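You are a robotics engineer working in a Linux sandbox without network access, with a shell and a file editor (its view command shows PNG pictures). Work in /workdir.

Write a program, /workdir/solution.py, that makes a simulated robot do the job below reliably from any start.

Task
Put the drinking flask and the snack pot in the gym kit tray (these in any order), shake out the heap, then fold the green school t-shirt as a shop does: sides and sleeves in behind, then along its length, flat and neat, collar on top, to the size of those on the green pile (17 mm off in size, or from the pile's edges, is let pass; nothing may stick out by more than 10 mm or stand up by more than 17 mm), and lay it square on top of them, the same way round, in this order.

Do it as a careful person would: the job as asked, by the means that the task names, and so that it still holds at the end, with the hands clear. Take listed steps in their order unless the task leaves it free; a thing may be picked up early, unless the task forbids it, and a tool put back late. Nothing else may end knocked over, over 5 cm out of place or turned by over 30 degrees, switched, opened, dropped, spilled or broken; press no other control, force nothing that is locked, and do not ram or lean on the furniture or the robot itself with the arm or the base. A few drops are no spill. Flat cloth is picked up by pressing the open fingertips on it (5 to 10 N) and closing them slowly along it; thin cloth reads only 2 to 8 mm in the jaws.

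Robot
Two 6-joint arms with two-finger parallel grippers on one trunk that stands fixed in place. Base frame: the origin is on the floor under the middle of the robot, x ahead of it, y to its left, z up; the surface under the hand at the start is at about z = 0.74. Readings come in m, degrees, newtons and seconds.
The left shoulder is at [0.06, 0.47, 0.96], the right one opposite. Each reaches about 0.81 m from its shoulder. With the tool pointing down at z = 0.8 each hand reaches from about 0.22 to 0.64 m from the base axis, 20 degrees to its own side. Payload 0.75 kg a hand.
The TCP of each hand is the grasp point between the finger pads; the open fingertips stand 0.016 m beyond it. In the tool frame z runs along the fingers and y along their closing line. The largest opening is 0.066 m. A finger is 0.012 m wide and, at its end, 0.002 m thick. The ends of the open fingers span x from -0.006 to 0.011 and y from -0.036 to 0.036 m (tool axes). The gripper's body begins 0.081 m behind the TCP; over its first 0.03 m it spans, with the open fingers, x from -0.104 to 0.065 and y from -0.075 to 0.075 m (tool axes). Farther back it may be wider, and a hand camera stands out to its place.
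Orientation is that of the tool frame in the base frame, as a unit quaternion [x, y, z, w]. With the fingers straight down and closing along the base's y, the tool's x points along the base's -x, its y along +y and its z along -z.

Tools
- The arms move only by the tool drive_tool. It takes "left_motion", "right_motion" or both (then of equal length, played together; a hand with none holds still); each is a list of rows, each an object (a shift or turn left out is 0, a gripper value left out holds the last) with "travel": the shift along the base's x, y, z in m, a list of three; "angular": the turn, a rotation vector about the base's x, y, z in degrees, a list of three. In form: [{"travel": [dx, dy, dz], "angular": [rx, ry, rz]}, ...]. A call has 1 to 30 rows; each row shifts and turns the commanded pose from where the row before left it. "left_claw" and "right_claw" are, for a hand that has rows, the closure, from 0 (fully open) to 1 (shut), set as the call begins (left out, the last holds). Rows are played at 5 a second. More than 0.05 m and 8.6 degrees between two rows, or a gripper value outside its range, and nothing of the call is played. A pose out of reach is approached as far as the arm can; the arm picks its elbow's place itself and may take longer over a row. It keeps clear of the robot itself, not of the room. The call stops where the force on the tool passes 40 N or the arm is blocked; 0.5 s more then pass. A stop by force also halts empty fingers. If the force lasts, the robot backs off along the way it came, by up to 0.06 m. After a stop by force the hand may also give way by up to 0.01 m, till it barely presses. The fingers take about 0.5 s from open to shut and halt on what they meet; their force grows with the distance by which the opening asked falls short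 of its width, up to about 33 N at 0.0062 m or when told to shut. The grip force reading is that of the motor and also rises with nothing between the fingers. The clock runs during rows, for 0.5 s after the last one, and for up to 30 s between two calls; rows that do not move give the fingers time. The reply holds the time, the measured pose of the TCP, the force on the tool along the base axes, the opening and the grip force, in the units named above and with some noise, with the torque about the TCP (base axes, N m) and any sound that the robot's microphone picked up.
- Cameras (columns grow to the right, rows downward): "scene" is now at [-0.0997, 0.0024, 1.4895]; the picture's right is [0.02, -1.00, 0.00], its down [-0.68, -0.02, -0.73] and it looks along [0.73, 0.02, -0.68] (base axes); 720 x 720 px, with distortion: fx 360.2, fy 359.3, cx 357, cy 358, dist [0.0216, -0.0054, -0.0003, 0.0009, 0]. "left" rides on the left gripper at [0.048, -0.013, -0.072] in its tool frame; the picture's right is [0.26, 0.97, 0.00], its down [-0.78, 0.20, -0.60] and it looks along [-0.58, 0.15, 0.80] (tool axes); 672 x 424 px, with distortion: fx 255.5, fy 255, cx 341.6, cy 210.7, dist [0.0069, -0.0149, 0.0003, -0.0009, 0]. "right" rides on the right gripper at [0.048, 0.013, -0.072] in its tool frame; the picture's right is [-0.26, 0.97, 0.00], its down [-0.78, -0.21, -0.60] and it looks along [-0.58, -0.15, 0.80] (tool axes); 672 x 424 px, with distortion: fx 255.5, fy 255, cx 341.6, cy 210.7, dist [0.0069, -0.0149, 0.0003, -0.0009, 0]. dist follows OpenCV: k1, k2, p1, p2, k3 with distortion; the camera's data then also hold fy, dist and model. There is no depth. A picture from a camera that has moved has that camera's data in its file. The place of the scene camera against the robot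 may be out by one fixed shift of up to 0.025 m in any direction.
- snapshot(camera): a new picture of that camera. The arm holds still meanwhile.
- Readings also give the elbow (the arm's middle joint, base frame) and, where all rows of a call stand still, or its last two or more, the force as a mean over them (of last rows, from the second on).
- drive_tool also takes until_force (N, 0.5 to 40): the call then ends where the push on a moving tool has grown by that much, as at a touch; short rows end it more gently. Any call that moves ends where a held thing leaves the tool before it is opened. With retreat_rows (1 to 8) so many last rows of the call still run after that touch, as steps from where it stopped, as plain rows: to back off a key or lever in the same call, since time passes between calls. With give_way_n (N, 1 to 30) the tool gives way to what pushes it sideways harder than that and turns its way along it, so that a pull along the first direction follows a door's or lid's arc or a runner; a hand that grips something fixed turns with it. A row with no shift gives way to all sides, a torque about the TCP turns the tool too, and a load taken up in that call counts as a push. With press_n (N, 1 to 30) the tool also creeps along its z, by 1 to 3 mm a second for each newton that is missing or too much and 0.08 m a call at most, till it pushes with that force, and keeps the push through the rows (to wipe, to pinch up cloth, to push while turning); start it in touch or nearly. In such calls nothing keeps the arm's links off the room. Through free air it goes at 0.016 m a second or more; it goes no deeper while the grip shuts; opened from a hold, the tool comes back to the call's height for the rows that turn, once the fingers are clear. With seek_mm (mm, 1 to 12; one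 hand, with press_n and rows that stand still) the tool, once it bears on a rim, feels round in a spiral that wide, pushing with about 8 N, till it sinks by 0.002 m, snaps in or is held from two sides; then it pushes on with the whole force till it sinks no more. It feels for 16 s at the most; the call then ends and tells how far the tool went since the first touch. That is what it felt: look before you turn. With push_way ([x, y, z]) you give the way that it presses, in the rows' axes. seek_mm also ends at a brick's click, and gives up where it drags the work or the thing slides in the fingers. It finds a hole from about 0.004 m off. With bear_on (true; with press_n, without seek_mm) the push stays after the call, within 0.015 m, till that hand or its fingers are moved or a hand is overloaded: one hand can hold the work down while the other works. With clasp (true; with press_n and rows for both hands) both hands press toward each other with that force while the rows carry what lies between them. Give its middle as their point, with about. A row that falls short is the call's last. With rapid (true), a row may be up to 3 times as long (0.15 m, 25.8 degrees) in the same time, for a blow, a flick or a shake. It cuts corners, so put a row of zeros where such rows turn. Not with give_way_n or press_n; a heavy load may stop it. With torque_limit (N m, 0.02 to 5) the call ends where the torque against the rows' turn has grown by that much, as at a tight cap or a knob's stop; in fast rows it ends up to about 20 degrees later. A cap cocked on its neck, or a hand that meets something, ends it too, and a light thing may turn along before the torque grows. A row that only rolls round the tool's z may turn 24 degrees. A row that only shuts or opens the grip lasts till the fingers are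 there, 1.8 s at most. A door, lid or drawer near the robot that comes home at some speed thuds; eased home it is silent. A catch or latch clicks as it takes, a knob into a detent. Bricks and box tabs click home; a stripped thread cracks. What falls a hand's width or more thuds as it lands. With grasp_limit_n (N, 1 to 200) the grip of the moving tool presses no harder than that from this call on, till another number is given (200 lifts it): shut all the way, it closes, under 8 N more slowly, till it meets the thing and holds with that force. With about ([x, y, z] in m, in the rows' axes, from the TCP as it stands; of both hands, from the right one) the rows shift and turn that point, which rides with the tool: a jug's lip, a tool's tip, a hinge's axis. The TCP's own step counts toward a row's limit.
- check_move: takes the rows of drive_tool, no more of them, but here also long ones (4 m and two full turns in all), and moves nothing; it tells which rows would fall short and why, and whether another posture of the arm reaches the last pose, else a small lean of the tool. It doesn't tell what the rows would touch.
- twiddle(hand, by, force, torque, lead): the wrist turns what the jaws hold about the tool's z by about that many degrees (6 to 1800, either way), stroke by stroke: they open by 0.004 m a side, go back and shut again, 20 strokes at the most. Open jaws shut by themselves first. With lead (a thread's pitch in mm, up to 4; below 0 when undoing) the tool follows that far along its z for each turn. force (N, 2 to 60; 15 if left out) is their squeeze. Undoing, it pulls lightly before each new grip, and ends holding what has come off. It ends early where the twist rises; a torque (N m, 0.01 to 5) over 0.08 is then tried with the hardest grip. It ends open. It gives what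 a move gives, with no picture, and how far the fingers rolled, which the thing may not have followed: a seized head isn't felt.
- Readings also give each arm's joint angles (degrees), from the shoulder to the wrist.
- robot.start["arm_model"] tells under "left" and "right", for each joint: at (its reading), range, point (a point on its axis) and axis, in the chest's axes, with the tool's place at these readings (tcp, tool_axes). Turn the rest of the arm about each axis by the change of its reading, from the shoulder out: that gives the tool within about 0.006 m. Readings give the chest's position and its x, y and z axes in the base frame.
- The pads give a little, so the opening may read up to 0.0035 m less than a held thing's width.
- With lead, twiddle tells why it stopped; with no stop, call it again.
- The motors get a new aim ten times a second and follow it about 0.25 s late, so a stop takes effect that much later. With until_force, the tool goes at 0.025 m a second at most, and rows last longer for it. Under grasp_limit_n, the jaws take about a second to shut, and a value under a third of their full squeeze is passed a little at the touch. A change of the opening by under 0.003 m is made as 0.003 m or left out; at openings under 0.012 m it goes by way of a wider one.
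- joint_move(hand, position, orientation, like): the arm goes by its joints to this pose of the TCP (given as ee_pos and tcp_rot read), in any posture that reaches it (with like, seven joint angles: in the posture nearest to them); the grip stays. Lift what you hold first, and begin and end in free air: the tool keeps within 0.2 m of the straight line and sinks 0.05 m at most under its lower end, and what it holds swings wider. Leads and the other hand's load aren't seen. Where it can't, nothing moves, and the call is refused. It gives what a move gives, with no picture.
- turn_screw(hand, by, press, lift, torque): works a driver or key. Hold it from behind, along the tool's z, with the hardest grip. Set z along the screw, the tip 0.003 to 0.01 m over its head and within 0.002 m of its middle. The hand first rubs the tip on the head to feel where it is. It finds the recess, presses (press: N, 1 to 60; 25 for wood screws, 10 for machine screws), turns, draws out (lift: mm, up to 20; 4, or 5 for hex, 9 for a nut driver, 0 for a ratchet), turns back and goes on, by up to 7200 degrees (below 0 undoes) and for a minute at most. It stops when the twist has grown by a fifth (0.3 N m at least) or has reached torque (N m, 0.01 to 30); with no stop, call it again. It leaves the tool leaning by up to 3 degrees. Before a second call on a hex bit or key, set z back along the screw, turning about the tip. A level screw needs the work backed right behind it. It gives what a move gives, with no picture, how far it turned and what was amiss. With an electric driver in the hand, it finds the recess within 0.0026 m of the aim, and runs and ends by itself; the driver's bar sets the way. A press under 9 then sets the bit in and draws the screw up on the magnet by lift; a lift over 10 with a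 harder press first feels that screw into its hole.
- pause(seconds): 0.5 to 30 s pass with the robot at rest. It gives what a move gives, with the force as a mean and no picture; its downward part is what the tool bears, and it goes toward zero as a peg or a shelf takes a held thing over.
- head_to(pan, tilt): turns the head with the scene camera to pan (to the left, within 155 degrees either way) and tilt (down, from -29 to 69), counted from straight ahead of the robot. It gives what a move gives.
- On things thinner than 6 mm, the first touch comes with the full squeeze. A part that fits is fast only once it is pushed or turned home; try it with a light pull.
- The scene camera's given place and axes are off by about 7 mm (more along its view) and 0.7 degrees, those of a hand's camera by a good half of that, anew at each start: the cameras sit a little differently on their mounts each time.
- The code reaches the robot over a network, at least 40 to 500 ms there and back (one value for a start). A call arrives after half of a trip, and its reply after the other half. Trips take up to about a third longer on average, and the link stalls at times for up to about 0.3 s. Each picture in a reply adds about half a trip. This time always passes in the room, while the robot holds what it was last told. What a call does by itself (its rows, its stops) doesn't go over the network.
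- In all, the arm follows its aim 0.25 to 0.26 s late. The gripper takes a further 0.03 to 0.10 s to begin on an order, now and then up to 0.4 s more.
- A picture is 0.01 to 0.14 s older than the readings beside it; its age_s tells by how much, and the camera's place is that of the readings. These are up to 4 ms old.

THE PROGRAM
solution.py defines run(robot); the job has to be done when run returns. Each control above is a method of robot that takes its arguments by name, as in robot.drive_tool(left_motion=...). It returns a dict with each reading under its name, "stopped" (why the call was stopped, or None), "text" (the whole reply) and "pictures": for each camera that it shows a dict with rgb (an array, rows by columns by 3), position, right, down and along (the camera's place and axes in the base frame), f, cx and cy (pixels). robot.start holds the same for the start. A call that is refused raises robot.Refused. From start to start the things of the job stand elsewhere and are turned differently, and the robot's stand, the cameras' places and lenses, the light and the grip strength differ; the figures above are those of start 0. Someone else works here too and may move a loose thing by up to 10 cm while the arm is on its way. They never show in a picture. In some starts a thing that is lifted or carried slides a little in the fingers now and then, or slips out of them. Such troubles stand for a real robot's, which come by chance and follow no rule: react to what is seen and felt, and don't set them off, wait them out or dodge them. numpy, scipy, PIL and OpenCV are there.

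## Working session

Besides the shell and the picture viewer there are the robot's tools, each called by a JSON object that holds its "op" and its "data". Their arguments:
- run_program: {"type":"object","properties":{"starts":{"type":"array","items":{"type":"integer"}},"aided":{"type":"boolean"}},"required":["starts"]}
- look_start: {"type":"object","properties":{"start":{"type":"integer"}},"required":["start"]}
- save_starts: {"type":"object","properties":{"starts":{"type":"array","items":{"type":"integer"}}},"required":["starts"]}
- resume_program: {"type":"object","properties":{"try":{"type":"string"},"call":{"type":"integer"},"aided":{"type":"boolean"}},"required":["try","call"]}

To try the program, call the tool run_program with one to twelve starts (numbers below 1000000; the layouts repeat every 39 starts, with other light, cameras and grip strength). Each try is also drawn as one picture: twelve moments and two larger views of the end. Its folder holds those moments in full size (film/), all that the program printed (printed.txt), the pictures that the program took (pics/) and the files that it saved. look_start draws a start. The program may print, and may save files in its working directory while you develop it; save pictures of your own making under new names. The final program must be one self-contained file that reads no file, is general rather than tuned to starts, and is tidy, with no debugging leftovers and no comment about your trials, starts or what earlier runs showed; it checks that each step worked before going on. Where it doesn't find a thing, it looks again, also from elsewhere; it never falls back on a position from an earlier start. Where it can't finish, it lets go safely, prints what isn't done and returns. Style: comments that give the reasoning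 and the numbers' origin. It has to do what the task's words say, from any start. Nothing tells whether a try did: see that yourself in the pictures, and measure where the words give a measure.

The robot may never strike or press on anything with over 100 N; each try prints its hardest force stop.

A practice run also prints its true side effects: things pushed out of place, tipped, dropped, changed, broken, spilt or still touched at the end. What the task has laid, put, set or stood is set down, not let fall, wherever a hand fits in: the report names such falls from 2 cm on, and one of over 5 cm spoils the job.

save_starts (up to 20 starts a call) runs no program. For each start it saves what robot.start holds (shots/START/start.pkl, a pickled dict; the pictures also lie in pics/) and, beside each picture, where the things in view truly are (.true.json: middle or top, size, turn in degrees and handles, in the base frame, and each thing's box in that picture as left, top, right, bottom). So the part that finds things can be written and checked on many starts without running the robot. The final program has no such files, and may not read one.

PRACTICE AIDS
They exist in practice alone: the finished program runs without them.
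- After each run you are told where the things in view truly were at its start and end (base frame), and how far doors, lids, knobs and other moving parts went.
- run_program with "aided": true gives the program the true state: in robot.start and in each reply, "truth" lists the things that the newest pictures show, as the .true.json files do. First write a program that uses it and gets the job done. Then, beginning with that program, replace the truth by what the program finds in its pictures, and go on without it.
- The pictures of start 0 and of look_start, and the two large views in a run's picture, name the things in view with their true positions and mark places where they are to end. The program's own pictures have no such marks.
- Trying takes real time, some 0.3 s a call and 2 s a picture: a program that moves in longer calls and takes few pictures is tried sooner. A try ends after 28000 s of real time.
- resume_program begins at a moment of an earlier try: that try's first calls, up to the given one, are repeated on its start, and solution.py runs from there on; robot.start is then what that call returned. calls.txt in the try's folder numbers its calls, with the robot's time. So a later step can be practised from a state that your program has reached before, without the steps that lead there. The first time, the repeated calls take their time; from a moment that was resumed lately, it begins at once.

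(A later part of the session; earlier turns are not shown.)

```bash
cd /workdir; cat dev/fold.py
```

```text
# ----------------------------------------------------------------------------------------------
# Folding
# ----------------------------------------------------------------------------------------------
# The shirt lies across the table, its collar at either hand.
TAPER = np.linspace(HEM_WIDE, PACKET_WIDE, 7)       # the widths wanted, from hem to collar
SLIDE = 3               # newtons: enough to take the cloth along, which slides on the table as a whole


def lay_by_side(bench, collar_hand):
    """Held at hem and shoulder, the shirt hangs with what lies beyond the grips folded over. It is laid
    towards the robot, as its lower end sticks out the way the fingers lean and would else land in a pleat."""
    swing = 90 - bearing(bench.spot("left") - bench.spot("right"))      # the fingers turn with the fold
    out = {"right": outwards("right", (0.45, -0.095)), "left": outwards("left", (0.45, 0.26))}
    yaws = {hand: out[hand] + np.clip(wrap(yaw_of(bench.wish[hand]) + swing - out[hand]), -100, 100) for hand in HANDS}
    paths = abreast(hang_taut(bench, -0.095, yaws), LAY_FAR, yaws)
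    for hand in HANDS:
        paths[hand][-1][0][1] -= SIDE[hand] * 0.004
    if collar_hand == "right":      # laid askew, the far sleeve comes within its reach
        for (tip, _), shift in zip(paths["left"][2:], (0.02, 0.045, 0.06)):
            tip[:2] += (shift, -shift / 12)
    spread(bench, paths)


def first_side(bench, hem_hand, collar_hand):
    """Each time it is taken by its far side and laid again, the shirt turns over. Lifted face up by a fold
    line, it lets that side and its sleeve drop behind it, and ends face down with them on top. Returns its
    picture, its pose, its open side and how far the crease is from the middle line at hem and sleeve."""
    side, held = -SIDE[collar_hand], BY_EDGE
    for attempt in range(6):
        lay_by_side(bench, collar_hand)
        hem, yaw = bench.spot(hem_hand), bearing(bench.spot(collar_hand) - bench.spot(hem_hand))
        wipe_off(bench, np.array([-1.0, 0.0]))
        cloth, edge = see_shirt(bench), EDGE[EDGE[:, 1] * side > -0.06]
        pose = cloth.fit(np.r_[hem + turned((-0.015, held[0] * side), yaw), yaw], edge)
        astray = np.mean(np.abs(cloth.gaps(on_shirt(pose, edge))) > 0.012)
        crease = (cloth.sides(pose, np.linspace(0.03, 0.36, 7)) * -side).max(1)
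        face_down = len(cloth.print) < 60       # the print fills 1400 cells, but a sleeve may hide most of it
        log('FLAT', face_down, np.round(pose, 3).tolist(), 'astray', round(astray, 2), 'crease', np.round(crease, 3), 'print', len(cloth.print))  #dbg
        # The second side makes up for this one's error, but the collar has to stay near the middle.
        if face_down and astray < 0.2 and np.all(np.abs(crease - TAPER / 2) < np.linspace(0.028, 0.018, 7)):
            return cloth, pose, side, (crease[0], np.median(crease[4:]))
        held, grips = BY_EDGE if face_down else FOLD_LINE, {}
        for hand, end, aside, sense in zip((hem_hand, collar_hand), (0.0, 0.39), held, (1, -1)):
            inwards = way(pose[2]) * sense
            line = on_shirt(pose, (end, aside * side)) + np.arange(-0.04, 0.045, 0.001)[:, None] * inwards
            first = np.argmax(cloth.gaps(line) < 0)
            if astray > 0.45 or first == 0:
                raise Trouble("the shirt does not lie flat")
            grips[hand] = (line[first], inwards, bearing(inwards))
        take_hold(bench, grips)
    raise Trouble("the first side does not fold")


def second_side(bench, hands, cloth, pose, side, creases):
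    """Turns the open side over by the hem's corner and the sleeve's tip. The fingers close across the
    fold, so that the cloth has only to bend at their ends, not to twist."""
    out, grips = way(pose[2] + 90) * side, {}
    for hand, part in zip(hands, ("hem", "sleeve")):
        tip, inner = on_shirt(pose, CORNERS[part, side])
        corner = cloth.corner_near(tip, inner)
        if corner is None:
            raise Trouble(f"the {part} is not where it should be")
        log('SIDE2', np.round(in_shirt(pose, corner), 3))  #dbg
        grips[hand] = (corner, unit(inner - tip), pose[2])
    take_hold(bench, grips)
    paths = {}
    for hand, crease, wide in zip(hands, creases, (HEM_WIDE, PACKET_WIDE + 0.002)):
        # Shutting, the inner finger has drawn the whole shirt after it by half the opening.
        start = bench.spot(hand)
        reach = (start - pose[:2]) @ out - (wide - crease) - PINCH / 2
        paths[hand] = [(at(start - out * 2 * reach * share, rise * reach + above), None) for share, rise, above in
                       ((0.15, 0.45, 0.025), (0.5, 0.75, 0.025), (0.85, 0.4, 0.016), (1, 0, 0.012))]
    carry(bench, paths, speed=0.13, rows=[2, 3, 3, 2])
    bench.look()  #dbg
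    wipe_off(bench, -out, {hand: (PARK[hand], tool(-30 * SIDE[hand])) for hand in HANDS})


def see_strip(bench, yaw):
    cloth = see_shirt(bench, 0.008)
    pose, length, widths = cloth.oblong(yaw)
    log('STRIP', np.round(pose, 3), round(length, 3), np.round(widths, 3))  #dbg
    if abs(length - SHIRT_LONG) > 0.04 or np.abs(widths - TAPER).max() > 0.03:
        raise Trouble("the sides are not folded in neatly")
    return cloth, pose


def slide_strip(bench, pose, sense):
    """The shut fingers press on the strip and slide it round by the side `sense`, till it lies straight
    ahead with the collar at the table's near edge."""
    start, end = on_shirt(pose, (SHIRT_LONG / 2, 0)), np.array([TABLE_X[0] + SHIRT_LONG / 2, 0.0])
    turn = wrap(180 - pose[2]) * 1.07       # soft arms and cloth give back some of it

    def hands_at(share, heights):
        yaw = pose[2] + turn * share
        # On the way its corners stay on the table and off the board.
        x = max(start[0] + (end[0] - start[0]) * share, TABLE_X[0] - 0.01 + np.abs(way(yaw)) @ (SHIRT_LONG, PACKET_WIDE) / 2)
        middle = np.array([x, end[1] + (start[1] - end[1]) * math.cos(share * math.pi / 2)])
        spots = {hand: middle + way(yaw) * 0.115 * sense * SIDE[hand] for hand in HANDS}
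        return {hand: (at(spots[hand], heights[hand]),
                       tool(yaw - 135 * sense - 50 * SIDE[hand], 10, outwards(hand, spots[hand]))) for hand in HANDS}

    above, low = (hands_at(0, dict.fromkeys(HANDS, height)) for height in (0.1, 0.04))
    bench.go({hand: [above[hand], low[hand]] for hand in HANDS}, claw=1)
    bench.move({hand: [(at(low[hand][0], 0.014) - bench.lag(hand), None)] for hand in HANDS}, speed=0.06)
    bench.press(HANDS, SLIDE, rows=4)
    steps = [hands_at(share, {hand: bench.aim[hand][0][2] - TABLE for hand in HANDS}) for share in np.arange(1, 7) / 6]
    bench.go({hand: [step[hand] for step in steps] for hand in HANDS}, speed=0.09, press_n=SLIDE, push_way=[0, 0, -1])
    bench.go({hand: [(bench.aim[hand][0] + UP * 0.09, None), (at((0.44, 0.24 * SIDE[hand]), 0.15), tool(-50 * SIDE[hand], 15))]
              for hand in HANDS}, claw=closure(PINCH))


def end_grips(cloth, pose):
    """The outer finger starts on the table beyond the corner, or it would gather only the flap."""
    sides, grips = cloth.sides(pose, [0.03])[0], {}
    for hand, side in zip(HANDS, sides):
        inwards = way(pose[2] + 45 * SIDE[hand])
        grips[hand] = (on_shirt(pose, (0, side)) - inwards * 0.002, inwards, bearing(inwards) + 90)
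    return grips


def turn_strip(bench, collar_hand):
    """Both hands reach both of its ends only if it lies straight ahead. Returns its picture and pose."""
    sense = SIDE[collar_hand]
    cloth, pose = see_strip(bench, 90 * sense)
    for attempt in range(3):
        slide_strip(bench, pose, sense)
        cloth, pose = see_strip(bench, 180 * sense)
        if abs(wrap(pose[2] - 180)) < 8 and all(in_reach(hand, point + inwards * INSET)
                                                for hand, (point, inwards, _) in end_grips(cloth, pose).items()):
            return cloth, pose
    raise Trouble("the shirt does not slide into place")


def fold_length(bench, cloth, pose):
    """The hem goes over onto the shoulders, so the sleeves stay flat where they lie."""
    take_hold(bench, end_grips(cloth, pose), 0.05)
    # The hem is given some slack across. That lets the hands draw the chest taut later, holding both.
    frame, half = from_other_end(pose, SHIRT_LONG), np.ptp(cloth.sides(pose, [0.03])) / 2 - 0.018
    # Drawn out a little first, the strip lies taut and leaves room at the platform for the next grip.
    drawn = np.mean([in_shirt(frame, bench.spot(hand))[0] for hand in HANDS]) + 0.05
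    carry(bench, {hand: [(at(on_shirt(frame, (drawn, half * SIDE[hand])), 0.035), None)] for hand in HANDS}, speed=0.1)
    # The collar may have moved aside by a centimetre, and the hem has to follow it.
    aside = see_shirt(bench, 0.008).sides(frame, [0.09, 0.12]).mean()
    log('ASIDE', round(aside, 3), 'half', round(half, 3))  #dbg
    end = drawn - 2 * (SHIRT_LONG - PACKET_LONG - 0.025)        # the grip and the crease take up the rest
    # The hem comes down steeply, as it would drag the lower half along once it lay on it.
    # Its last centimetre does just that, which smooths it.
    stations = ((0.31, 0.11, 118, 42), (0.19, 0.16, 90, 40), (0.075, 0.135, 62, 38), (0.022, 0.07, 45, 36),
                (0, 0.025, 40, 34), (-0.012, 0.02, 38, 34))
    carry(bench, {hand: [(at(on_shirt(frame, (end + ahead, aside + half * SIDE[hand])), height),
                          side_turn(hand, frame[2] - 90 * SIDE[hand], roll, lean))
                         for ahead, height, roll, lean in stations] for hand in HANDS}, speed=0.14)
    wipe_off(bench, {hand: way(frame[2] + 160 * SIDE[hand]) * 1.3 for hand in HANDS},
             {hand: (PARK[hand], tool(-40 * SIDE[hand])) for hand in HANDS}, rise=0.008)


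def side_turn(hand, towards, roll, lean):
    """The tool's turn for a hand that points `towards` the cloth from its side. `roll` runs from 180
    to 0 degrees as the cloth is turned over."""
    return tool(towards - SIDE[hand] * (90 - roll), lean, towards)
```

```bash
cd /workdir; cat dev/pile.py dev/job.py dev/m1.py dev/debug.py
```

```text
# ----------------------------------------------------------------------------------------------
# Onto the pile
# ----------------------------------------------------------------------------------------------
BOARD_LEFT = -0.165         # y of the board's left edge
LAY_LEAN = 68               # as flat as the gripper's body allows, so that the packet's sides bend little
PILE_BIAS = (0.005, -0.004)     # seen at a slant, the pile's soft edges make it seem nearer by so much


def lay_turn(hand, roll, lean):
    """Towards the end the hands point a little away from the robot, which lengthens the left one's reach."""
    return side_turn(hand, np.interp(roll, (100, 175), (-90, -78)) * SIDE[hand], roll, lean)


def push_pile(bench, aside):
    """The right hand's open fingertips push the pile so far to the left. Two points keep it square.
    They have to pass over the board and under the upper shirt, so they feel for the ground first."""
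    push = way(bench.pile[2] + 90) * np.sign(aside)
    turn = tool(bench.pile[2] + 90, 25, bearing(push))      # leant, the fingers keep off the shirts on top
    start = bench.pile[:2] - push * (PACKET_WIDE / 2 + FINGER_EDGE + 0.024)
    end, back = start + push * (abs(aside) + 0.024 + 0.007), -turn.apply(UP)     # the soft arm falls 7 mm short
    bench.go({"right": [(at(bench.aim["right"][0], max(bench.aim["right"][0][2] - TABLE, 0.16)), None),
                        (at(start, 0.015) + back * 0.14, turn), (at(start, 0.015), None)]}, claw=0)
    bench.press(["right"], 3, rows=10)
    height = bench.tip("right")[2] - TABLE + 0.016 - (BOARD if start[1] < BOARD_LEFT else 0)
    bench.go({"right": [(at(start, height + 0.02), None), (at(start, height), None), (at(end, height), None), (None, None)]},
             speed=0.06)
    off = at(end - push * 0.02, height)
    bench.go({"right": [(off, None), (off + back * 0.15, None), (PARK["right"] + (0, -0.1, 0), tool(40))]})


def draw_pile_near(bench):
    """The left arm is too short for the pile's far end, so the pile comes a few centimetres to meet it."""
    bench.pile = bench.find("pile", near=(bench.pile, 0.13))
    for attempt in range(3):
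        last = at(on_shirt(bench.pile, (0.062, 0.056)), PILE_TOP + 0.03)      # where that hand may have to end
        short = min((shift for shift in np.arange(0, 0.2, 0.002)
                     if reachable("left", last + (0, shift, 0), lay_turn("left", 180, LAY_LEAN))), default=None)
        log('SHORT', short)  #dbg
        if short is None:
            raise Trouble("the pile is out of reach")
        if short == 0:
            return
        push_pile(bench, short + 0.006)
        before, bench.pile = bench.pile, bench.find("pile", near=(bench.pile, 0.13))
        bench.pile_drawn += bench.pile[1] - before[1]
    raise Trouble("the pile does not slide")


def push_pile_back(bench):
    """Its outline changes with a third shirt on it, so the print on top tells how far it goes."""
    for attempt in range(3):
        if bench.pile_drawn < 0.033:        # well inside the 5 cm that count as in place
            return
        before = see_pile(bench)[1]
        push_pile(bench, -bench.pile_drawn)
        gone = see_pile(bench)[1] - before
        log('BACK', np.round(gone, 3), 'of', round(bench.pile_drawn, 3))  #dbg
        bench.pile, bench.pile_drawn = bench.pile + np.r_[gone, 0], bench.pile_drawn + gone[1]
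    raise Trouble("the pile does not slide back")


def take_packet(bench):
    """The hands take the face-down packet by its sides, where they get both hem and shoulders.
    Returns its pose, from the collar's end, its length and how far from that end it is held."""
    cloth = see_shirt(bench, 0.012)
    pose, length, widths = cloth.oblong(180)
    pose, length = from_other_end(pose, length), length - 0.008     # the crease's roll hides so much table
    log('PACKET', np.round(pose, 3), round(length, 3), np.round(widths, 3))  #dbg
    if abs(length - PACKET_LONG - 0.008) > 0.025 or np.abs(widths - PACKET_WIDE).max() > 0.035:
        raise Trouble("the length is not folded neatly")
    held = np.clip(2 * length - SHIRT_LONG + 0.03, 0.074, 0.092)    # a centimetre or more inside the hem
    sides = dict(zip(HANDS, cloth.sides(pose, [held])[0, ::-1]))

    def grip(hand, gap):
        """The outer finger is on the table, the inner one on the packet, squeezed to 11 mm. As they close,
        the inner one stays some 4 cm from the edge, or it would drag the flaps out."""
        lean = math.degrees(math.asin(0.011 / max(gap, 0.027)))
        inner = 0.038 + gap / 8
        spot = on_shirt(pose, (held, sides[hand] + (gap / 2 * way(lean)[0] - inner) * SIDE[hand]))
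        return at(spot, 0.011 - gap / 2 * way(lean)[1]), side_turn(hand, pose[2] - 90 * SIDE[hand], 0, lean)

    widest, *gaps = 0.048, 0.033, 0.018, 0.005
    bench.go({hand: [(at((0.32, 0.2 * SIDE[hand]), 0.15), side_turn(hand, -90 * SIDE[hand], 60, 12))] for hand in HANDS})
    press_on(bench, {hand: grip(hand, widest) for hand in HANDS}, widest, 0.008, 4)
    shifts = {hand: bench.aim[hand][0] - grip(hand, widest)[0] for hand in HANDS}
    for gap in gaps:
        bench.move({hand: [(grip(hand, gap)[0] + shifts[hand], grip(hand, gap)[1])] for hand in HANDS}, claw=closure(gap))
    if len(shut(bench, HANDS)) < 2:
        raise Trouble("the fingers get no hold of the folded shirt")
    bench.look()  #dbg
    return pose, length, held


def lay_on_pile(bench):
    """Lifted by its open end, the packet hangs with its flaps locked in. Its crease is set on the
    pile's near edge and the collar laid down away from the robot, which turns it face up."""
    pose, length, held = take_packet(bench)
    # The grips have pushed the chest in, so the hands part by 22 mm each as they lift it.
    start, half = np.r_[(bench.spot("left") + bench.spot("right")) / 2, pose[2]], bench.span() / 2 + 0.022
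    hanging = length - held - 0.002
    over = PILE_TOP + hanging + 0.045

    def follow(frame, stations, speed, lags=dict.fromkeys(HANDS, 0)):
        """Stations are (ahead, height, roll, lean)."""
        carry(bench, {hand: [(at(on_shirt(frame, (ahead, (half - 0.022 * max(1 - roll / 95, 0)) * SIDE[hand])), height) - lags[hand],
                              lay_turn(hand, roll, lean)) for ahead, height, roll, lean in stations] for hand in HANDS}, speed=speed)

    def arc(angle):
        """Round the crease, a little slack so as not to drag it."""
        ahead, rise = way(angle) * (hanging - 0.01 - 0.012 * min(angle / 45, 1))
        return 0.01 - angle * 1e-4 + ahead, PILE_TOP + 0.01 + rise, min(195 - angle, 180), LAY_LEAN

    follow(start, [(0, 0.025, 5, 22), (0.015, 0.07, 35, 34), (0.07, 0.14, 70, 45), (0.07, over, 95, 55)], 0.13)
    view = bench.look()
    chest, below = (see_hanging(bench, drops, (0.15, 0.85), view).mean()
                    for drops in ((0.03, 0.14), (hanging + 0.045, over)))
    log('BELOW', round(chest, 3), round(below, 3))  #dbg
    if chest > 0.96 or below > 0.3:     # no print on the green chest, or green below the crease
        raise Trouble("the fingers have missed one half of the folded shirt")
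    seen, fit = locate(view, bench.balance, "pile", bench.pile, 0.13)
    if fit > FOUND and np.linalg.norm(seen[:2] - bench.pile[:2]) > 0.012:       # someone has moved it
        bench.pile = seen
    crease = np.r_[on_shirt(bench.pile, (0.008 - length / 2, 0)) + PILE_BIAS, bench.pile[2]]
    log('END', 'pile', np.round(bench.pile, 3), 'half', round(half, 3))  #dbg
    half = bench.span() / 2     # left taut, it would spring towards the hand that lets go last
    follow(crease, [(0, over, 100, LAY_LEAN - 2)] + [arc(angle) for angle in (90, 65, 42, 22)], 0.12)
    aside = np.mean([bench.lag(hand)[1] for hand in HANDS])
    follow(crease, [arc(5)], 0.06, {hand: bench.lag(hand) * (1, 0, 1) + (0, aside, 0) for hand in HANDS})
    bench.look()  #dbg
    let_go(bench, HANDS)
    # The lower fingers lie under the packet, so they leave along their length.
    outs = {hand: bench.aim[hand][0] - bench.aim[hand][1].apply(UP) * 0.05 for hand in HANDS}
    bench.go({hand: [(out, None), (out + (0, 0.03 * SIDE[hand], 0.07), None)] for hand, out in outs.items()}, speed=0.1)
    bench.go({"left": [(at((0.38, 0.06), 0.13), tool(-90, 35))], "right": [(PARK["right"] + (0, -0.1, 0), tool(0))]}, claw=0); bench.picture("left")  #dbg
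    bench.park()


def check_on_pile(bench):
    """Print up, the right way round, and nothing hanging over. The pile's own foot seems to stick out
    by 2 to 3 cm on the two sides that face the head."""
    top, printed_at = see_pile(bench)
    outline = in_shirt(bench.pile, top.outline)
    off = in_shirt(bench.pile, printed_at) - (-0.04, 0)       # where the pile's shirts have it
    beyond = np.r_[outline.max(0), -outline.min(0)] - np.tile((PACKET_LONG, PACKET_WIDE), 2) / 2 - (0, 0.02, 0.03, 0)
    log('CHECK', 'print', len(top.print), np.round(off, 3), 'beyond', np.round(beyond, 3)); pile_truth('LAID')  #dbg
    if np.abs(off).max() > 0.025 or beyond.max() > 0.02:
        raise Trouble("the shirt does not lie square on the pile")


# ----------------------------------------------------------------------------------------------
# The job
# ----------------------------------------------------------------------------------------------
def lay_aside(bench):
    """An empty hand makes way. Whatever cloth is held comes down on the bare table and is let go."""
    held = holding(bench)
    if len(held) == 1:
        bench.park([OTHER[held[0]]])
    if held:
        shift = np.array([0, max(-0.08 - min(bench.spot(hand)[1] for hand in held), 0), 0])
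        ends = {hand: np.clip(bench.tip(hand) + shift, (0.28, -1, TABLE + 0.1), (0.55, 0.42, 2)) for hand in held}
        bench.move({hand: [(at(bench.tip(hand), end[2] - TABLE), None), (end, None),
                           aloft(hand, end[:2], 0.055, yaw_of(bench.wish[hand]))] for hand, end in ends.items()})
    let_go(bench, HANDS)
    bench.park()


def fetch(bench):
    """If the shirt lies on the pile or elsewhere beyond the left hand, the right one brings it back."""
    try:
        cloth, floor = see_shirt(bench, 0.012), 0.01
        if loose_ends(cloth):
            return
        spot = from_plan(np.unravel_index(np.argmin(cloth.outside), cloth.mask.shape))      # deepest in the cloth
    except Trouble:
        spot, floor = bench.pile[:2], PILE_TOP + 0.015
    press_on(bench, {"right": (spot, pinch_turn("right", spot, outwards("right", spot)))}, 0.05, floor, 5)
    if shut(bench, ["right"], rows=6):
        carry(bench, {"right": [aloft("right", xy, height) for xy, height in
                                ((spot, 0.15), (spot, 0.56), ((0.38, 0.08), 0.56), ((0.42, 0.08), 0.06))]})
    lay_aside(bench)


def fold_shirt(bench):
    """Cloth that has gone wrong is hard to put right in place, so any failure leads back to a heap."""
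    for attempt in range(5):
        try:
            if attempt:
                lay_aside(bench)
                fetch(bench)
                push_pile_back(bench)
            bench.pile = bench.find("pile", near=((0.38, -0.31), 0.15))
            pickle.dump(bench.pile, open('pile.pkl', 'wb'))  #dbg
            hands = shake_out(bench)
            second_side(bench, hands, *first_side(bench, *hands))
            fold_length(bench, *turn_strip(bench, hands[1]))
            draw_pile_near(bench)
            lay_on_pile(bench)
            check_on_pile(bench)
            return
        except Trouble as trouble:
            print(f"The fold has failed: {trouble}.")
            log('TROUBLE', trouble)  #dbg
            if bench.reply['clock'] > 230: raise  #dbg
    raise Trouble("the shirt would not fold")


def run(robot):
    bench = Bench(robot)
    steps = [("calibrate the head camera", Bench.calibrate),
             ("put the flask and the snack pot in the tray", stow),
             ("shake out the shirt, fold it and lay it on the pile", fold_shirt),
             ("push the pile back to its place", push_pile_back)]
    for number, (_, step) in enumerate(steps):
        try:
            step(bench)
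            pickle.dump((bench.fix, bench.offset, bench.balance, bench.hand_balance, bench.mount), open('cal.pkl', 'wb'))  #dbg
        except Trouble as trouble:
            print(f"Stopped, as {trouble}. Not done: " + "; ".join(task for task, _ in steps[number:]) + ".")
            try:
                lay_aside(bench)
            except Trouble as further:
                print(f"The hands have not made way, as {further}.")
            return
    inspect(bench)  #dbg
    print("Done.")

run=guarded(run)

# ---- development only
import os, time, pickle, sys
START=int(os.getcwd().split('start')[-1].split('_')[0]) if 'start' in os.path.basename(os.getcwd()) else 0
_T0=time.time(); _LOG=open('log.txt','a') if 'runs' in os.getcwd() else sys.stdout
TRUTH=[None]; PICS=[]
def log(*a):
    print(*a,file=_LOG,flush=True)
def truth(name='green school t-shirt'):
    t=[x for x in (TRUTH[0] or []) if x['name']==name]
    return t[0] if t else None
_move=Arms.move; _pic=Arms.picture; _NCALL=[0]
def _caller():
    f=sys._getframe(2)
    while f.f_code.co_name in('go','carry','follow'): f=f.f_back
    return f
def _lmove(s,paths,*a,**k):
    stop=_move(s,paths,*a,**k); r=s.reply
    o='[%4.0f|%5.1f] %s'%(time.time()-_T0,r['clock'],(_caller()).f_code.co_name[:12].ljust(12))
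    for h in paths:
        z=s.turn(h).apply(UP)
        o+=' %s %s e=%s l=%.0f F=%s w=%.1f'%(h[0].upper(),np.round(s.tip(h),3),np.round((s.tip(h)-s.aim[h][0])*1000).astype(int),np.degrees(np.arccos(min(-z[2],1))),np.round(r[h+'_contact_force']).astype(int),r[h+'_width']*1000)
    ex=[l for l in r['text'].split('\n') if not l.startswith(('left_','right_','clock','chest','head','left joints allow','right joints allow','stops so far'))]
    log(o,*ex); _state(s)
    return stop
def _lpic(s,camera):
    r=s.robot.snapshot(camera=camera); TRUTH[0]=r.get('truth') or TRUTH[0]; t=truth()
    f=sorted(x for x in os.listdir('pics') if x.endswith(camera+'.png'))
    f=f[-1] if f else '?'
    log('  pic',f,*((t['own_corners'],t.get('neck'),'open',t['lies_open'],'top',t['top_z']) if t and camera=='scene' else ()))
    PICS.append(dict(file=f,reply={k:v for k,v in s.reply.items() if k not in('pictures','truth')},truth=TRUTH[0],aim={h:(s.aim[h][0],s.aim[h][1].as_quat()) for h in HANDS},wish={h:s.wish[h].as_quat() for h in HANDS}))
    pickle.dump(PICS,open('pics.pkl','wb')); _state(s)
    return r['pictures'][camera]
Arms.move=_lmove; Arms.picture=_lpic

_locate=locate
def locate(view,balance,name,near,within):
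    p,q=_locate(view,balance,name,near,within)
    N={'pot':'snack pot','flask':'drinking flask','tray':'gym kit tray','pile':'folded green t-shirt'}
    t=truth(N.get(name))
    log('  locate',name,np.round(p,3),'q=%.2f'%q,*(('err',np.round((p[:2]-t['centre'][:2])*1000)) if t else ()))
    return p,q
def guarded(f):
    def run(robot):
        try: f(robot)
        except Exception as e:
            import traceback; log(traceback.format_exc()); print('ERR',repr(e)[:100])
    return run
def resumed(robot,run_dir):
    """dev: a Bench in the state of an earlier run at this moment"""
    d='/workdir/runs/'+run_dir; now=robot.start['clock']; log('resume at',now,sorted(robot.start)[:4])
    b=Bench(robot)
    b.fix,b.offset,b.balance,b.hand_balance,b.mount=(pickle.load(open(d+"/cal.pkl","rb"))+(0,))[:5]
    pickle.dump((b.fix,b.offset,b.balance,b.hand_balance),open('cal.pkl','wb'))
    if os.path.exists(d+'/pile.pkl'): b.pile=pickle.load(open(d+'/pile.pkl','rb')); pickle.dump(b.pile,open('pile.pkl','wb'))
    if os.path.exists(d+'/states.pkl'): S=pickle.load(open(d+'/states.pkl','rb'))
    else: S=[dict(p,clock=p['reply']['clock']) for p in pickle.load(open(d+'/pics.pkl','rb'))]
    p=[p for p in S if p['clock']<=now+0.05][-1]
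    for h in HANDS:
        b.aim[h]=(p['aim'][h][0],Rotation.from_quat(p['aim'][h][1])); b.wish[h]=Rotation.from_quat(p['wish'][h]) if 'wish' in p else b.aim[h][1]
    STATES.append(p)
    return b
STATES=[]
def _state(s):
    STATES.append(dict(clock=s.reply['clock'],aim={h:(s.aim[h][0],s.aim[h][1].as_quat()) for h in HANDS},wish={h:s.wish[h].as_quat() for h in HANDS}))
    pickle.dump(STATES,open('states.pkl','wb'))
def pile_truth(tag):
    for t in TRUTH[0] or []:
        if t['name']=='green school t-shirt': log(tag,'shirt',t['centre'],t['corners'],t['top_z'])
    log(tag,'pile',[(t['centre'],t['yaw']) for t in TRUTH[0] or [] if t['name']=='folded green t-shirt'])

def overhead(b,tag):
    for dx in (0.0,0.06):
        b.go({'right':[(at(b.pile[:2]+(dx-0.035,-0.013),0.27),tool(0,-22)),(None,None),(None,None)]},claw=0); b.picture('right')
    b.park(['right']); b.look(); pile_truth(tag)
def inspect(b):
    overhead(b,'END')
    if PAT:
        for ahead,aside in ((0.0,0.0),(-0.07,0.055),(-0.07,-0.055)):
            press_on(b,{'right':(on_shirt(b.pile,(ahead,aside)),tool(0,0))},0.066,PILE_TOP+0.03,6)
            b.go({'right':[(b.tip('right')+UP*0.06,None)]},speed=0.1)
        b.park(['right']); b.look(); pile_truth('PATTED')
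PAT=1
```

```bash
cd /workdir; cat dev/motion.py dev/handle.py
```

```text
import math

import cv2
import numpy as np
from scipy import ndimage, optimize
from scipy.spatial.transform import Rotation

# ----------------------------------------------------------------------------------------------
# The arms
# ----------------------------------------------------------------------------------------------
HANDS = ("left", "right")
SIDE = {"left": 1.0, "right": -1.0}
OTHER = {"left": "right", "right": "left"}
SHOULDER = {hand: np.array([0.06, 0.47 * SIDE[hand], 0.96]) for hand in HANDS}
UPPER_ARM, FOREARM, WRIST_TO_TCP = 0.3059, 0.300, 0.200     # link lengths from arm_model
TCP_TO_TIP = 0.016
TABLE = 0.74
UP = np.array([0.0, 0.0, 1.0])
FINGERS_DOWN = Rotation.from_quat([0, 1, 0, 0])


class Trouble(Exception):
    """A step went wrong in a way that its caller has to deal with."""


def unit(v):
    return np.asarray(v, float) / max(np.linalg.norm(v), 1e-9)


def way(degrees):
    return np.array([math.cos(math.radians(degrees)), math.sin(math.radians(degrees))])


def bearing(v):
    return math.degrees(math.atan2(v[1], v[0]))


def wrap(degrees, period=360.0):
    return (degrees + period / 2) % period - period / 2


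def at(xy, height):
    """The point so high above the table."""
    return np.array([xy[0], xy[1], TABLE + height])


def leaning(lean, towards):
    """The turn that swings hanging fingers by `lean` degrees towards that bearing."""
    return Rotation.from_rotvec([*(way(towards - 90) * lean), 0], degrees=True)


def tool(yaw=0.0, lean=0.0, towards=None):
    """Fingers down, closing across the bearing `yaw`, then leant (by default towards `yaw`)."""
    return (leaning(lean, yaw if towards is None else towards)
            * Rotation.from_euler("z", yaw, degrees=True) * FINGERS_DOWN)


def yaw_of(turn):
    return bearing(turn.apply((0, 1, 0))) - 90


def outwards(hand, point):
    return bearing(np.asarray(point)[:2] - SHOULDER[hand][:2])


def posture(hand, tip, turn):
    """Inverse kinematics: the wrist's distance from the shoulder, then the angles of the shoulder and
    of the wrist's three joints."""
    wrist = tip - turn.apply(UP) * (WRIST_TO_TCP + TCP_TO_TIP) - SHOULDER[hand]
    span = np.clip(np.linalg.norm(wrist), 0.1, UPPER_ARM + FOREARM - 0.001)
    rise = math.atan2(math.hypot(wrist[0], wrist[1]), wrist[2])
    upper = rise - math.acos((UPPER_ARM ** 2 + span ** 2 - FOREARM ** 2) / (2 * UPPER_ARM * span))
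    fore = rise + math.acos((FOREARM ** 2 + span ** 2 - UPPER_ARM ** 2) / (2 * FOREARM * span))
    axes = (Rotation.from_euler("ZY", [math.atan2(wrist[1], wrist[0]), fore]).inv() * turn).as_matrix()
    roll, spin = bearing(axes[:2, 2]), bearing((-axes[2, 0], axes[2, 1]))
    # The upper arm stands 11.3 degrees ahead of the shoulder's reading.
    return span, math.degrees(upper) - 11.3, roll, bearing((axes[2, 2], math.hypot(*axes[:2, 2]))), spin


def reachable(hand, tip, turn):
    """Keeps off the joints' ends (70, 126 and 175 degrees) and the two singular postures. Close to full
    stretch, 0.606 m, the joints' friction reads as tens of newtons at the tool."""
    span, shoulder, roll, pitch, spin = posture(hand, tip, turn)
    return 0.2 < span < 0.588 and shoulder < 69 and 14 < pitch < 122 and abs(roll) < 130 and abs(spin) < 168


def within_reach(hand, tip, turn):
    """`turn`, leant from or to the shoulder by as little as lets the arm get there; else None."""
    towards = outwards(hand, tip)
    for lean in sorted(range(-40, 111, 2), key=abs):
        if reachable(hand, tip, leaning(lean, towards) * turn):
            short = lean - 2 * np.sign(lean)
            while abs(lean - short) > 0.3:
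                middle = (short + lean) / 2
                if reachable(hand, tip, leaning(middle, towards) * turn):
                    lean = middle
                else:
                    short = middle
            return leaning(lean, towards) * turn
    return None


def blend(first, second, share):
    return Rotation.from_rotvec((second * first.inv()).as_rotvec() * share) * first


class Arms:
    """Moves the fingertips through way points. A way point is (tip, turn); None keeps either."""

    def __init__(self, robot):
        self.robot = robot
        self.reply = robot.start if "left_ee_pos" in robot.start else robot.pause(seconds=0.5)
        self.aim, self.wish = {}, {}
        self.offset = {hand: np.zeros(3) for hand in HANDS}     # from the readings to the truth
        for hand in HANDS:
            self.take_over(hand)

    def take_over(self, hand):
        """After a stop the robot's commanded pose is the measured one."""
        self.aim[hand] = (self.tip(hand), self.turn(hand))
        self.wish[hand] = self.turn(hand)

    def turn(self, hand):
        return Rotation.from_quat(self.reply[hand + "_tcp_rot"])

    def tip(self, hand):
        return self.reply[hand + "_ee_pos"] + self.offset[hand] + self.turn(hand).apply(UP) * TCP_TO_TIP

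    def opening(self, hand):
        return self.reply[hand + "_width"]

    def plan(self, paths, speed, rows, rapid):
        """The poses of all rows, five a second; the hands pass their way points together."""
        factor = 3 if rapid else 1
        longest, widest = min(speed * 0.2, 0.046 * factor), 8.4 * factor
        poses = {hand: [self.aim[hand]] for hand in paths}
        wish = {hand: self.wish[hand] for hand in paths}
        for leg in range(max(map(len, paths.values()))):
            ends = {}
            for hand, path in paths.items():
                tip, turn = path[leg] if leg < len(path) else (None, None)
                ends[hand] = (poses[hand][-1][0] if tip is None else np.asarray(tip, float),
                              wish[hand] if turn is None else turn)
            count = max(rows[leg] if leg < len(rows) else 1, *(
                math.ceil(np.linalg.norm(ends[hand][0] - poses[hand][-1][0]) / longest - 1e-6)
                for hand in paths))
            while True:
                steps = {hand: self.leg(hand, poses[hand][-1][0], wish[hand], *ends[hand], count)
                         for hand in paths}
                sharpest = max(math.degrees((b[1] * a[1].inv()).magnitude()) for hand in paths
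                               for a, b in zip([poses[hand][-1]] + steps[hand], steps[hand]))
                if sharpest <= widest:
                    break
                count = math.ceil(count * min(sharpest / widest, 30) + 0.01)
                if count > 120:
                    raise Trouble("no smooth way for the wrist")
            for hand in paths:
                poses[hand] += steps[hand]
                wish[hand] = ends[hand][1]
        return poses, wish

    def leg(self, hand, tip, turn, end_tip, end_turn, count):
        steps = []
        for share in np.arange(1, count + 1) / count:
            point = tip + (end_tip - tip) * share
            pose = within_reach(hand, point, blend(turn, end_turn, share))
            if pose is None:
                raise Trouble(f"the {hand} hand cannot reach {np.round(point, 3)}")
            steps.append((point, pose))
        return steps

    def move(self, paths, speed=0.23, rows=(), claw=None, **options):
        """Plays the paths ({hand: way points}); `rows` are the least rows for each leg.
        Returns why the robot stopped short, or None."""
        poses, wish = self.plan(paths, speed, rows, options.get("rapid", False))
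        motions = {}
        for hand in paths:
            tcp = [tip - turn.apply(UP) * TCP_TO_TIP for tip, turn in poses[hand]]
            turns = [turn for _, turn in poses[hand]]
            motions[hand] = [
                {"travel": (tcp[i + 1] - tcp[i]).tolist(),
                 "angular": (turns[i + 1] * turns[i].inv()).as_rotvec(degrees=True).tolist()}
                for i in range(len(tcp) - 1)]
            closure = claw.get(hand) if isinstance(claw, dict) else claw
            if closure is not None:
                options[hand + "_claw"] = closure
        for first in range(0, len(motions[hand]), 30):
            try:
                self.reply = self.robot.drive_tool(
                    **{hand + "_motion": motions[hand][first:first + 30] for hand in paths}, **options)
            except self.robot.Refused as refusal:
                raise Trouble(f"a move was refused: {refusal}") from refusal
            stop = self.reply["stopped"] or ("out of reach" if "out of reach" in self.reply["text"] else None)
            if stop:
                for hand in paths:
                    self.take_over(hand)
                return stop
        for hand in paths:
            self.aim[hand], self.wish[hand] = poses[hand][-1], wish[hand]
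        return None

    def picture(self, camera):
        return self.robot.snapshot(camera=camera)["pictures"][camera]


# ----------------------------------------------------------------------------------------------
# Handling cloth
# ----------------------------------------------------------------------------------------------
NEAR_EDGE = 0.25        # nearer than this, an upright gripper would meet the robot's own platform
PINCH_REACH = 0.70      # from the shoulder; farther out the fingers lean too much for a firm pinch
HOLDS, FIRM = 0.0008, 0.0015    # empty jaws read 0, a pinch of front and back together 1.9 mm or more
PINCH, INSET = 0.04, 0.016      # the opening for a pinch, and how far in from the edge its middle lies
ASIDE = {"left": (0.33, 0.36), "right": (0.33, -0.32)}      # from here the hands hide none of the shirt
WIDEST = 0.495          # between two grips: the shirt's diagonal, less what the fingers take
# The hands' stations (x, height) that hang the shirt up, and that lay it with its lower end near or far.
HANG = (0.42, 0.46)
LAY_NEAR = [(0.26, 0.42), (0.28, 0.32), (0.37, 0.18), (0.49, 0.07), (0.605, 0.012)]
LAY_FAR = [(0.63, 0.42), (0.61, 0.32), (0.52, 0.18), (0.40, 0.07), (0.28, 0.012)]


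def in_reach(hand, xy):
    return xy[0] > NEAR_EDGE and np.linalg.norm(xy - SHOULDER[hand][:2]) < PINCH_REACH


def pinch_turn(hand, xy, yaw):
    """The tool's turn for a pinch: both fingertips level, closing as nearly across `yaw` as the
    reach allows."""
    out = outwards(hand, xy)
    options = [(abs(wrap(out + aside - yaw, 180)) + 0.2 * abs(aside) + lean + 2 * max(lean - 30, 0), out + aside, lean)
               for aside in range(-90, 91, 6) for lean in range(0, 51, 2)]
    for _, yaw, lean in sorted(options):
        if xy[0] > NEAR_EDGE + 0.002 * lean * way(yaw)[0]:
            turn = tool(yaw, lean)
            if all(reachable(hand, at(xy, height), turn) for height in (-0.01, 0.02)):
                return turn
    raise Trouble("the cloth is out of reach")


def press_on(bench, poses, opening, floor, force):
    """Presses the open fingertips on the cloth. poses: {hand: (xy, turn)}."""
    bench.go({hand: [(at(bench.aim[hand][0], max(bench.aim[hand][0][2] - TABLE, 0.07)), None),
                     (at(xy, floor + 0.09), turn), (at(xy, floor + 0.03), None)] for hand, (xy, turn) in poses.items()},
             claw=closure(opening))
    # The tips touch at a reading up to 7 mm off the table's height, so the last bit goes by feel.
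    bench.move({hand: [(at(xy, floor + 0.008) - bench.lag(hand), None)] for hand, (xy, _) in poses.items()}, speed=0.06)
    bench.press(poses, force, rows=5)


def shut(bench, hands, rows=3):
    """Returns the hands that then hold cloth."""
    for attempt in range(3):
        bench.grip(hands, 0, rows)
        if all(bench.opening(hand) < 0.02 for hand in hands):
            break
    return [hand for hand in holding(bench, hands) if bench.opening(hand) > FIRM]


def take_hold(bench, grips, opening=PINCH):
    """Pinches the cloth's edge. grips: {hand: (point on the edge, way inwards, yaw)}. A hand that
    gets too little tries again: wider, harder and a little farther in."""
    for attempt in range(3):
        spots = {hand: point + inwards * (INSET + 0.004 * attempt) for hand, (point, inwards, _) in grips.items()}
        press_on(bench, {hand: (spots[hand], pinch_turn(hand, spots[hand], grips[hand][2])) for hand in grips},
                 opening + 0.005 * attempt, 0, 5.5 + attempt)
        got = shut(bench, grips, rows=6)
        grips = {hand: grip for hand, grip in grips.items() if hand not in got}
        if not grips:
            return
        log('MISSED', list(grips))  #dbg
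        bench.move({hand: [(bench.tip(hand) + UP * 0.02, None)] for hand in grips})     # pressed down, fingers jam
        let_go(bench, grips)
    raise Trouble("the fingers get no hold of the cloth")


def tip_grip(cloth, point):
    inwards = cloth.inwards(point)
    return point, inwards, bearing(inwards)


def holding(bench, hands=HANDS):
    return [hand for hand in hands if HOLDS < bench.opening(hand) < 0.025]


def carry(bench, paths, **options):
    """A move at whose end all its hands must still hold the cloth."""
    bench.go(paths, **options)
    if len(holding(bench, paths)) < len(paths):
        raise Trouble("the shirt has slipped from the fingers")


def let_go(bench, hands, opening=0.03):
    for attempt in range(4):            # a gripper may start late
        hands = [hand for hand in hands if bench.opening(hand) < opening - 0.004]
        if hands:
            bench.grip(hands, opening + 0.001 * attempt, rows=3)


def wipe_off(bench, direction, ends=None, rise=0.02):
    """The fingers open a little and leave sideways, which lays down the cloth that stood between them."""
    let_go(bench, HANDS, 0.016)
    ends = ends or {hand: aloft(hand, ASIDE[hand], 0.15) for hand in HANDS}
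    ways = direction if isinstance(direction, dict) else dict.fromkeys(HANDS, direction)
    bench.go({hand: [(bench.aim[hand][0] + np.r_[ways[hand] * 0.025, height], None) for height in (rise, 0.08)] + [ends[hand]]
              for hand in HANDS})


def aloft(hand, xy, height, yaw=None):
    """A way point whose tool leans outwards the more the higher and farther it is, which keeps the
    wrist bent by some 35 degrees and the elbow well short of straight."""
    lean = 115 * height + 120 * max(np.linalg.norm(xy - SHOULDER[hand][:2]) - 0.52, 0)
    return at(xy, height), tool(outwards(hand, xy) if yaw is None else yaw, lean, outwards(hand, xy))


def abreast(ys, stations, yaws=None):
    """Paths through the stations (x, height) that keep each hand at its y."""
    return {hand: [aloft(hand, (x, ys[hand]), height, yaws and yaws[hand]) for x, height in stations] for hand in HANDS}


def lift(bench, paths):
    carry(bench, {hand: [(bench.aim[hand][0] + UP * 0.09, None)] + path for hand, path in paths.items()})


def shake(bench, ends, times=1):
    """Jerks the hanging shirt down and up again, to the way points {hand: end}."""
    carry(bench, {hand: [(tip - UP * 0.1, turn), (None, None), (tip, None), (None, None)] * times
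                  for hand, (tip, turn) in ends.items()}, speed=0.7, rapid=True)


def see_hanging(bench, drops, shares, view=None):
    """How green it is on the upright sheet so far below the hands, over these shares of the way between them."""
    view = view or bench.look()
    share, drop = np.meshgrid(np.linspace(*shares, 50), np.arange(*drops, 0.005))
    sheet = bench.tip("right") + (bench.tip("left") - bench.tip("right")) * share[..., None] - UP * drop[..., None]
    return view.sample(likeness(view, bench.balance, *GREEN), sheet)


def hang_taut(bench, right_y, yaws=None):
    """Both hands lift the shirt and shake it out. The pull is far too small to be felt, so they part
    by the slack that the sag of its upper edge shows. Returns the y of each hand."""
    ys = {"right": right_y, "left": right_y + bench.span() + 0.01}
    lift(bench, abreast(ys, [HANG], yaws))
    for attempt in range(4):
        shake(bench, {hand: path[0] for hand, path in abreast(ys, [HANG], yaws).items()})
        cloth = ndimage.uniform_filter(see_hanging(bench, (0, 0.22), (0.3, 0.7)), 5) > 0.55
        sag, span = np.percentile(cloth.argmax(0), 70) * 0.005, ys["left"] - right_y
        log('SAG', round(sag, 3), 'span', round(span, 3))  #dbg
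        if sag < 0.018 or span > WIDEST - 0.005:
            break
        ys["left"] += min(2.4 * sag ** 2 / span + 0.005, 0.06, WIDEST - span)     # a sagging rope's slack
    return ys


def spread(bench, paths):
    """Swings the hanging shirt out, so that its lower end lands first, and draws it flat."""
    carry(bench, paths, speed=0.7, rows=[2, 2, 2, 3, 4], rapid=True)
```

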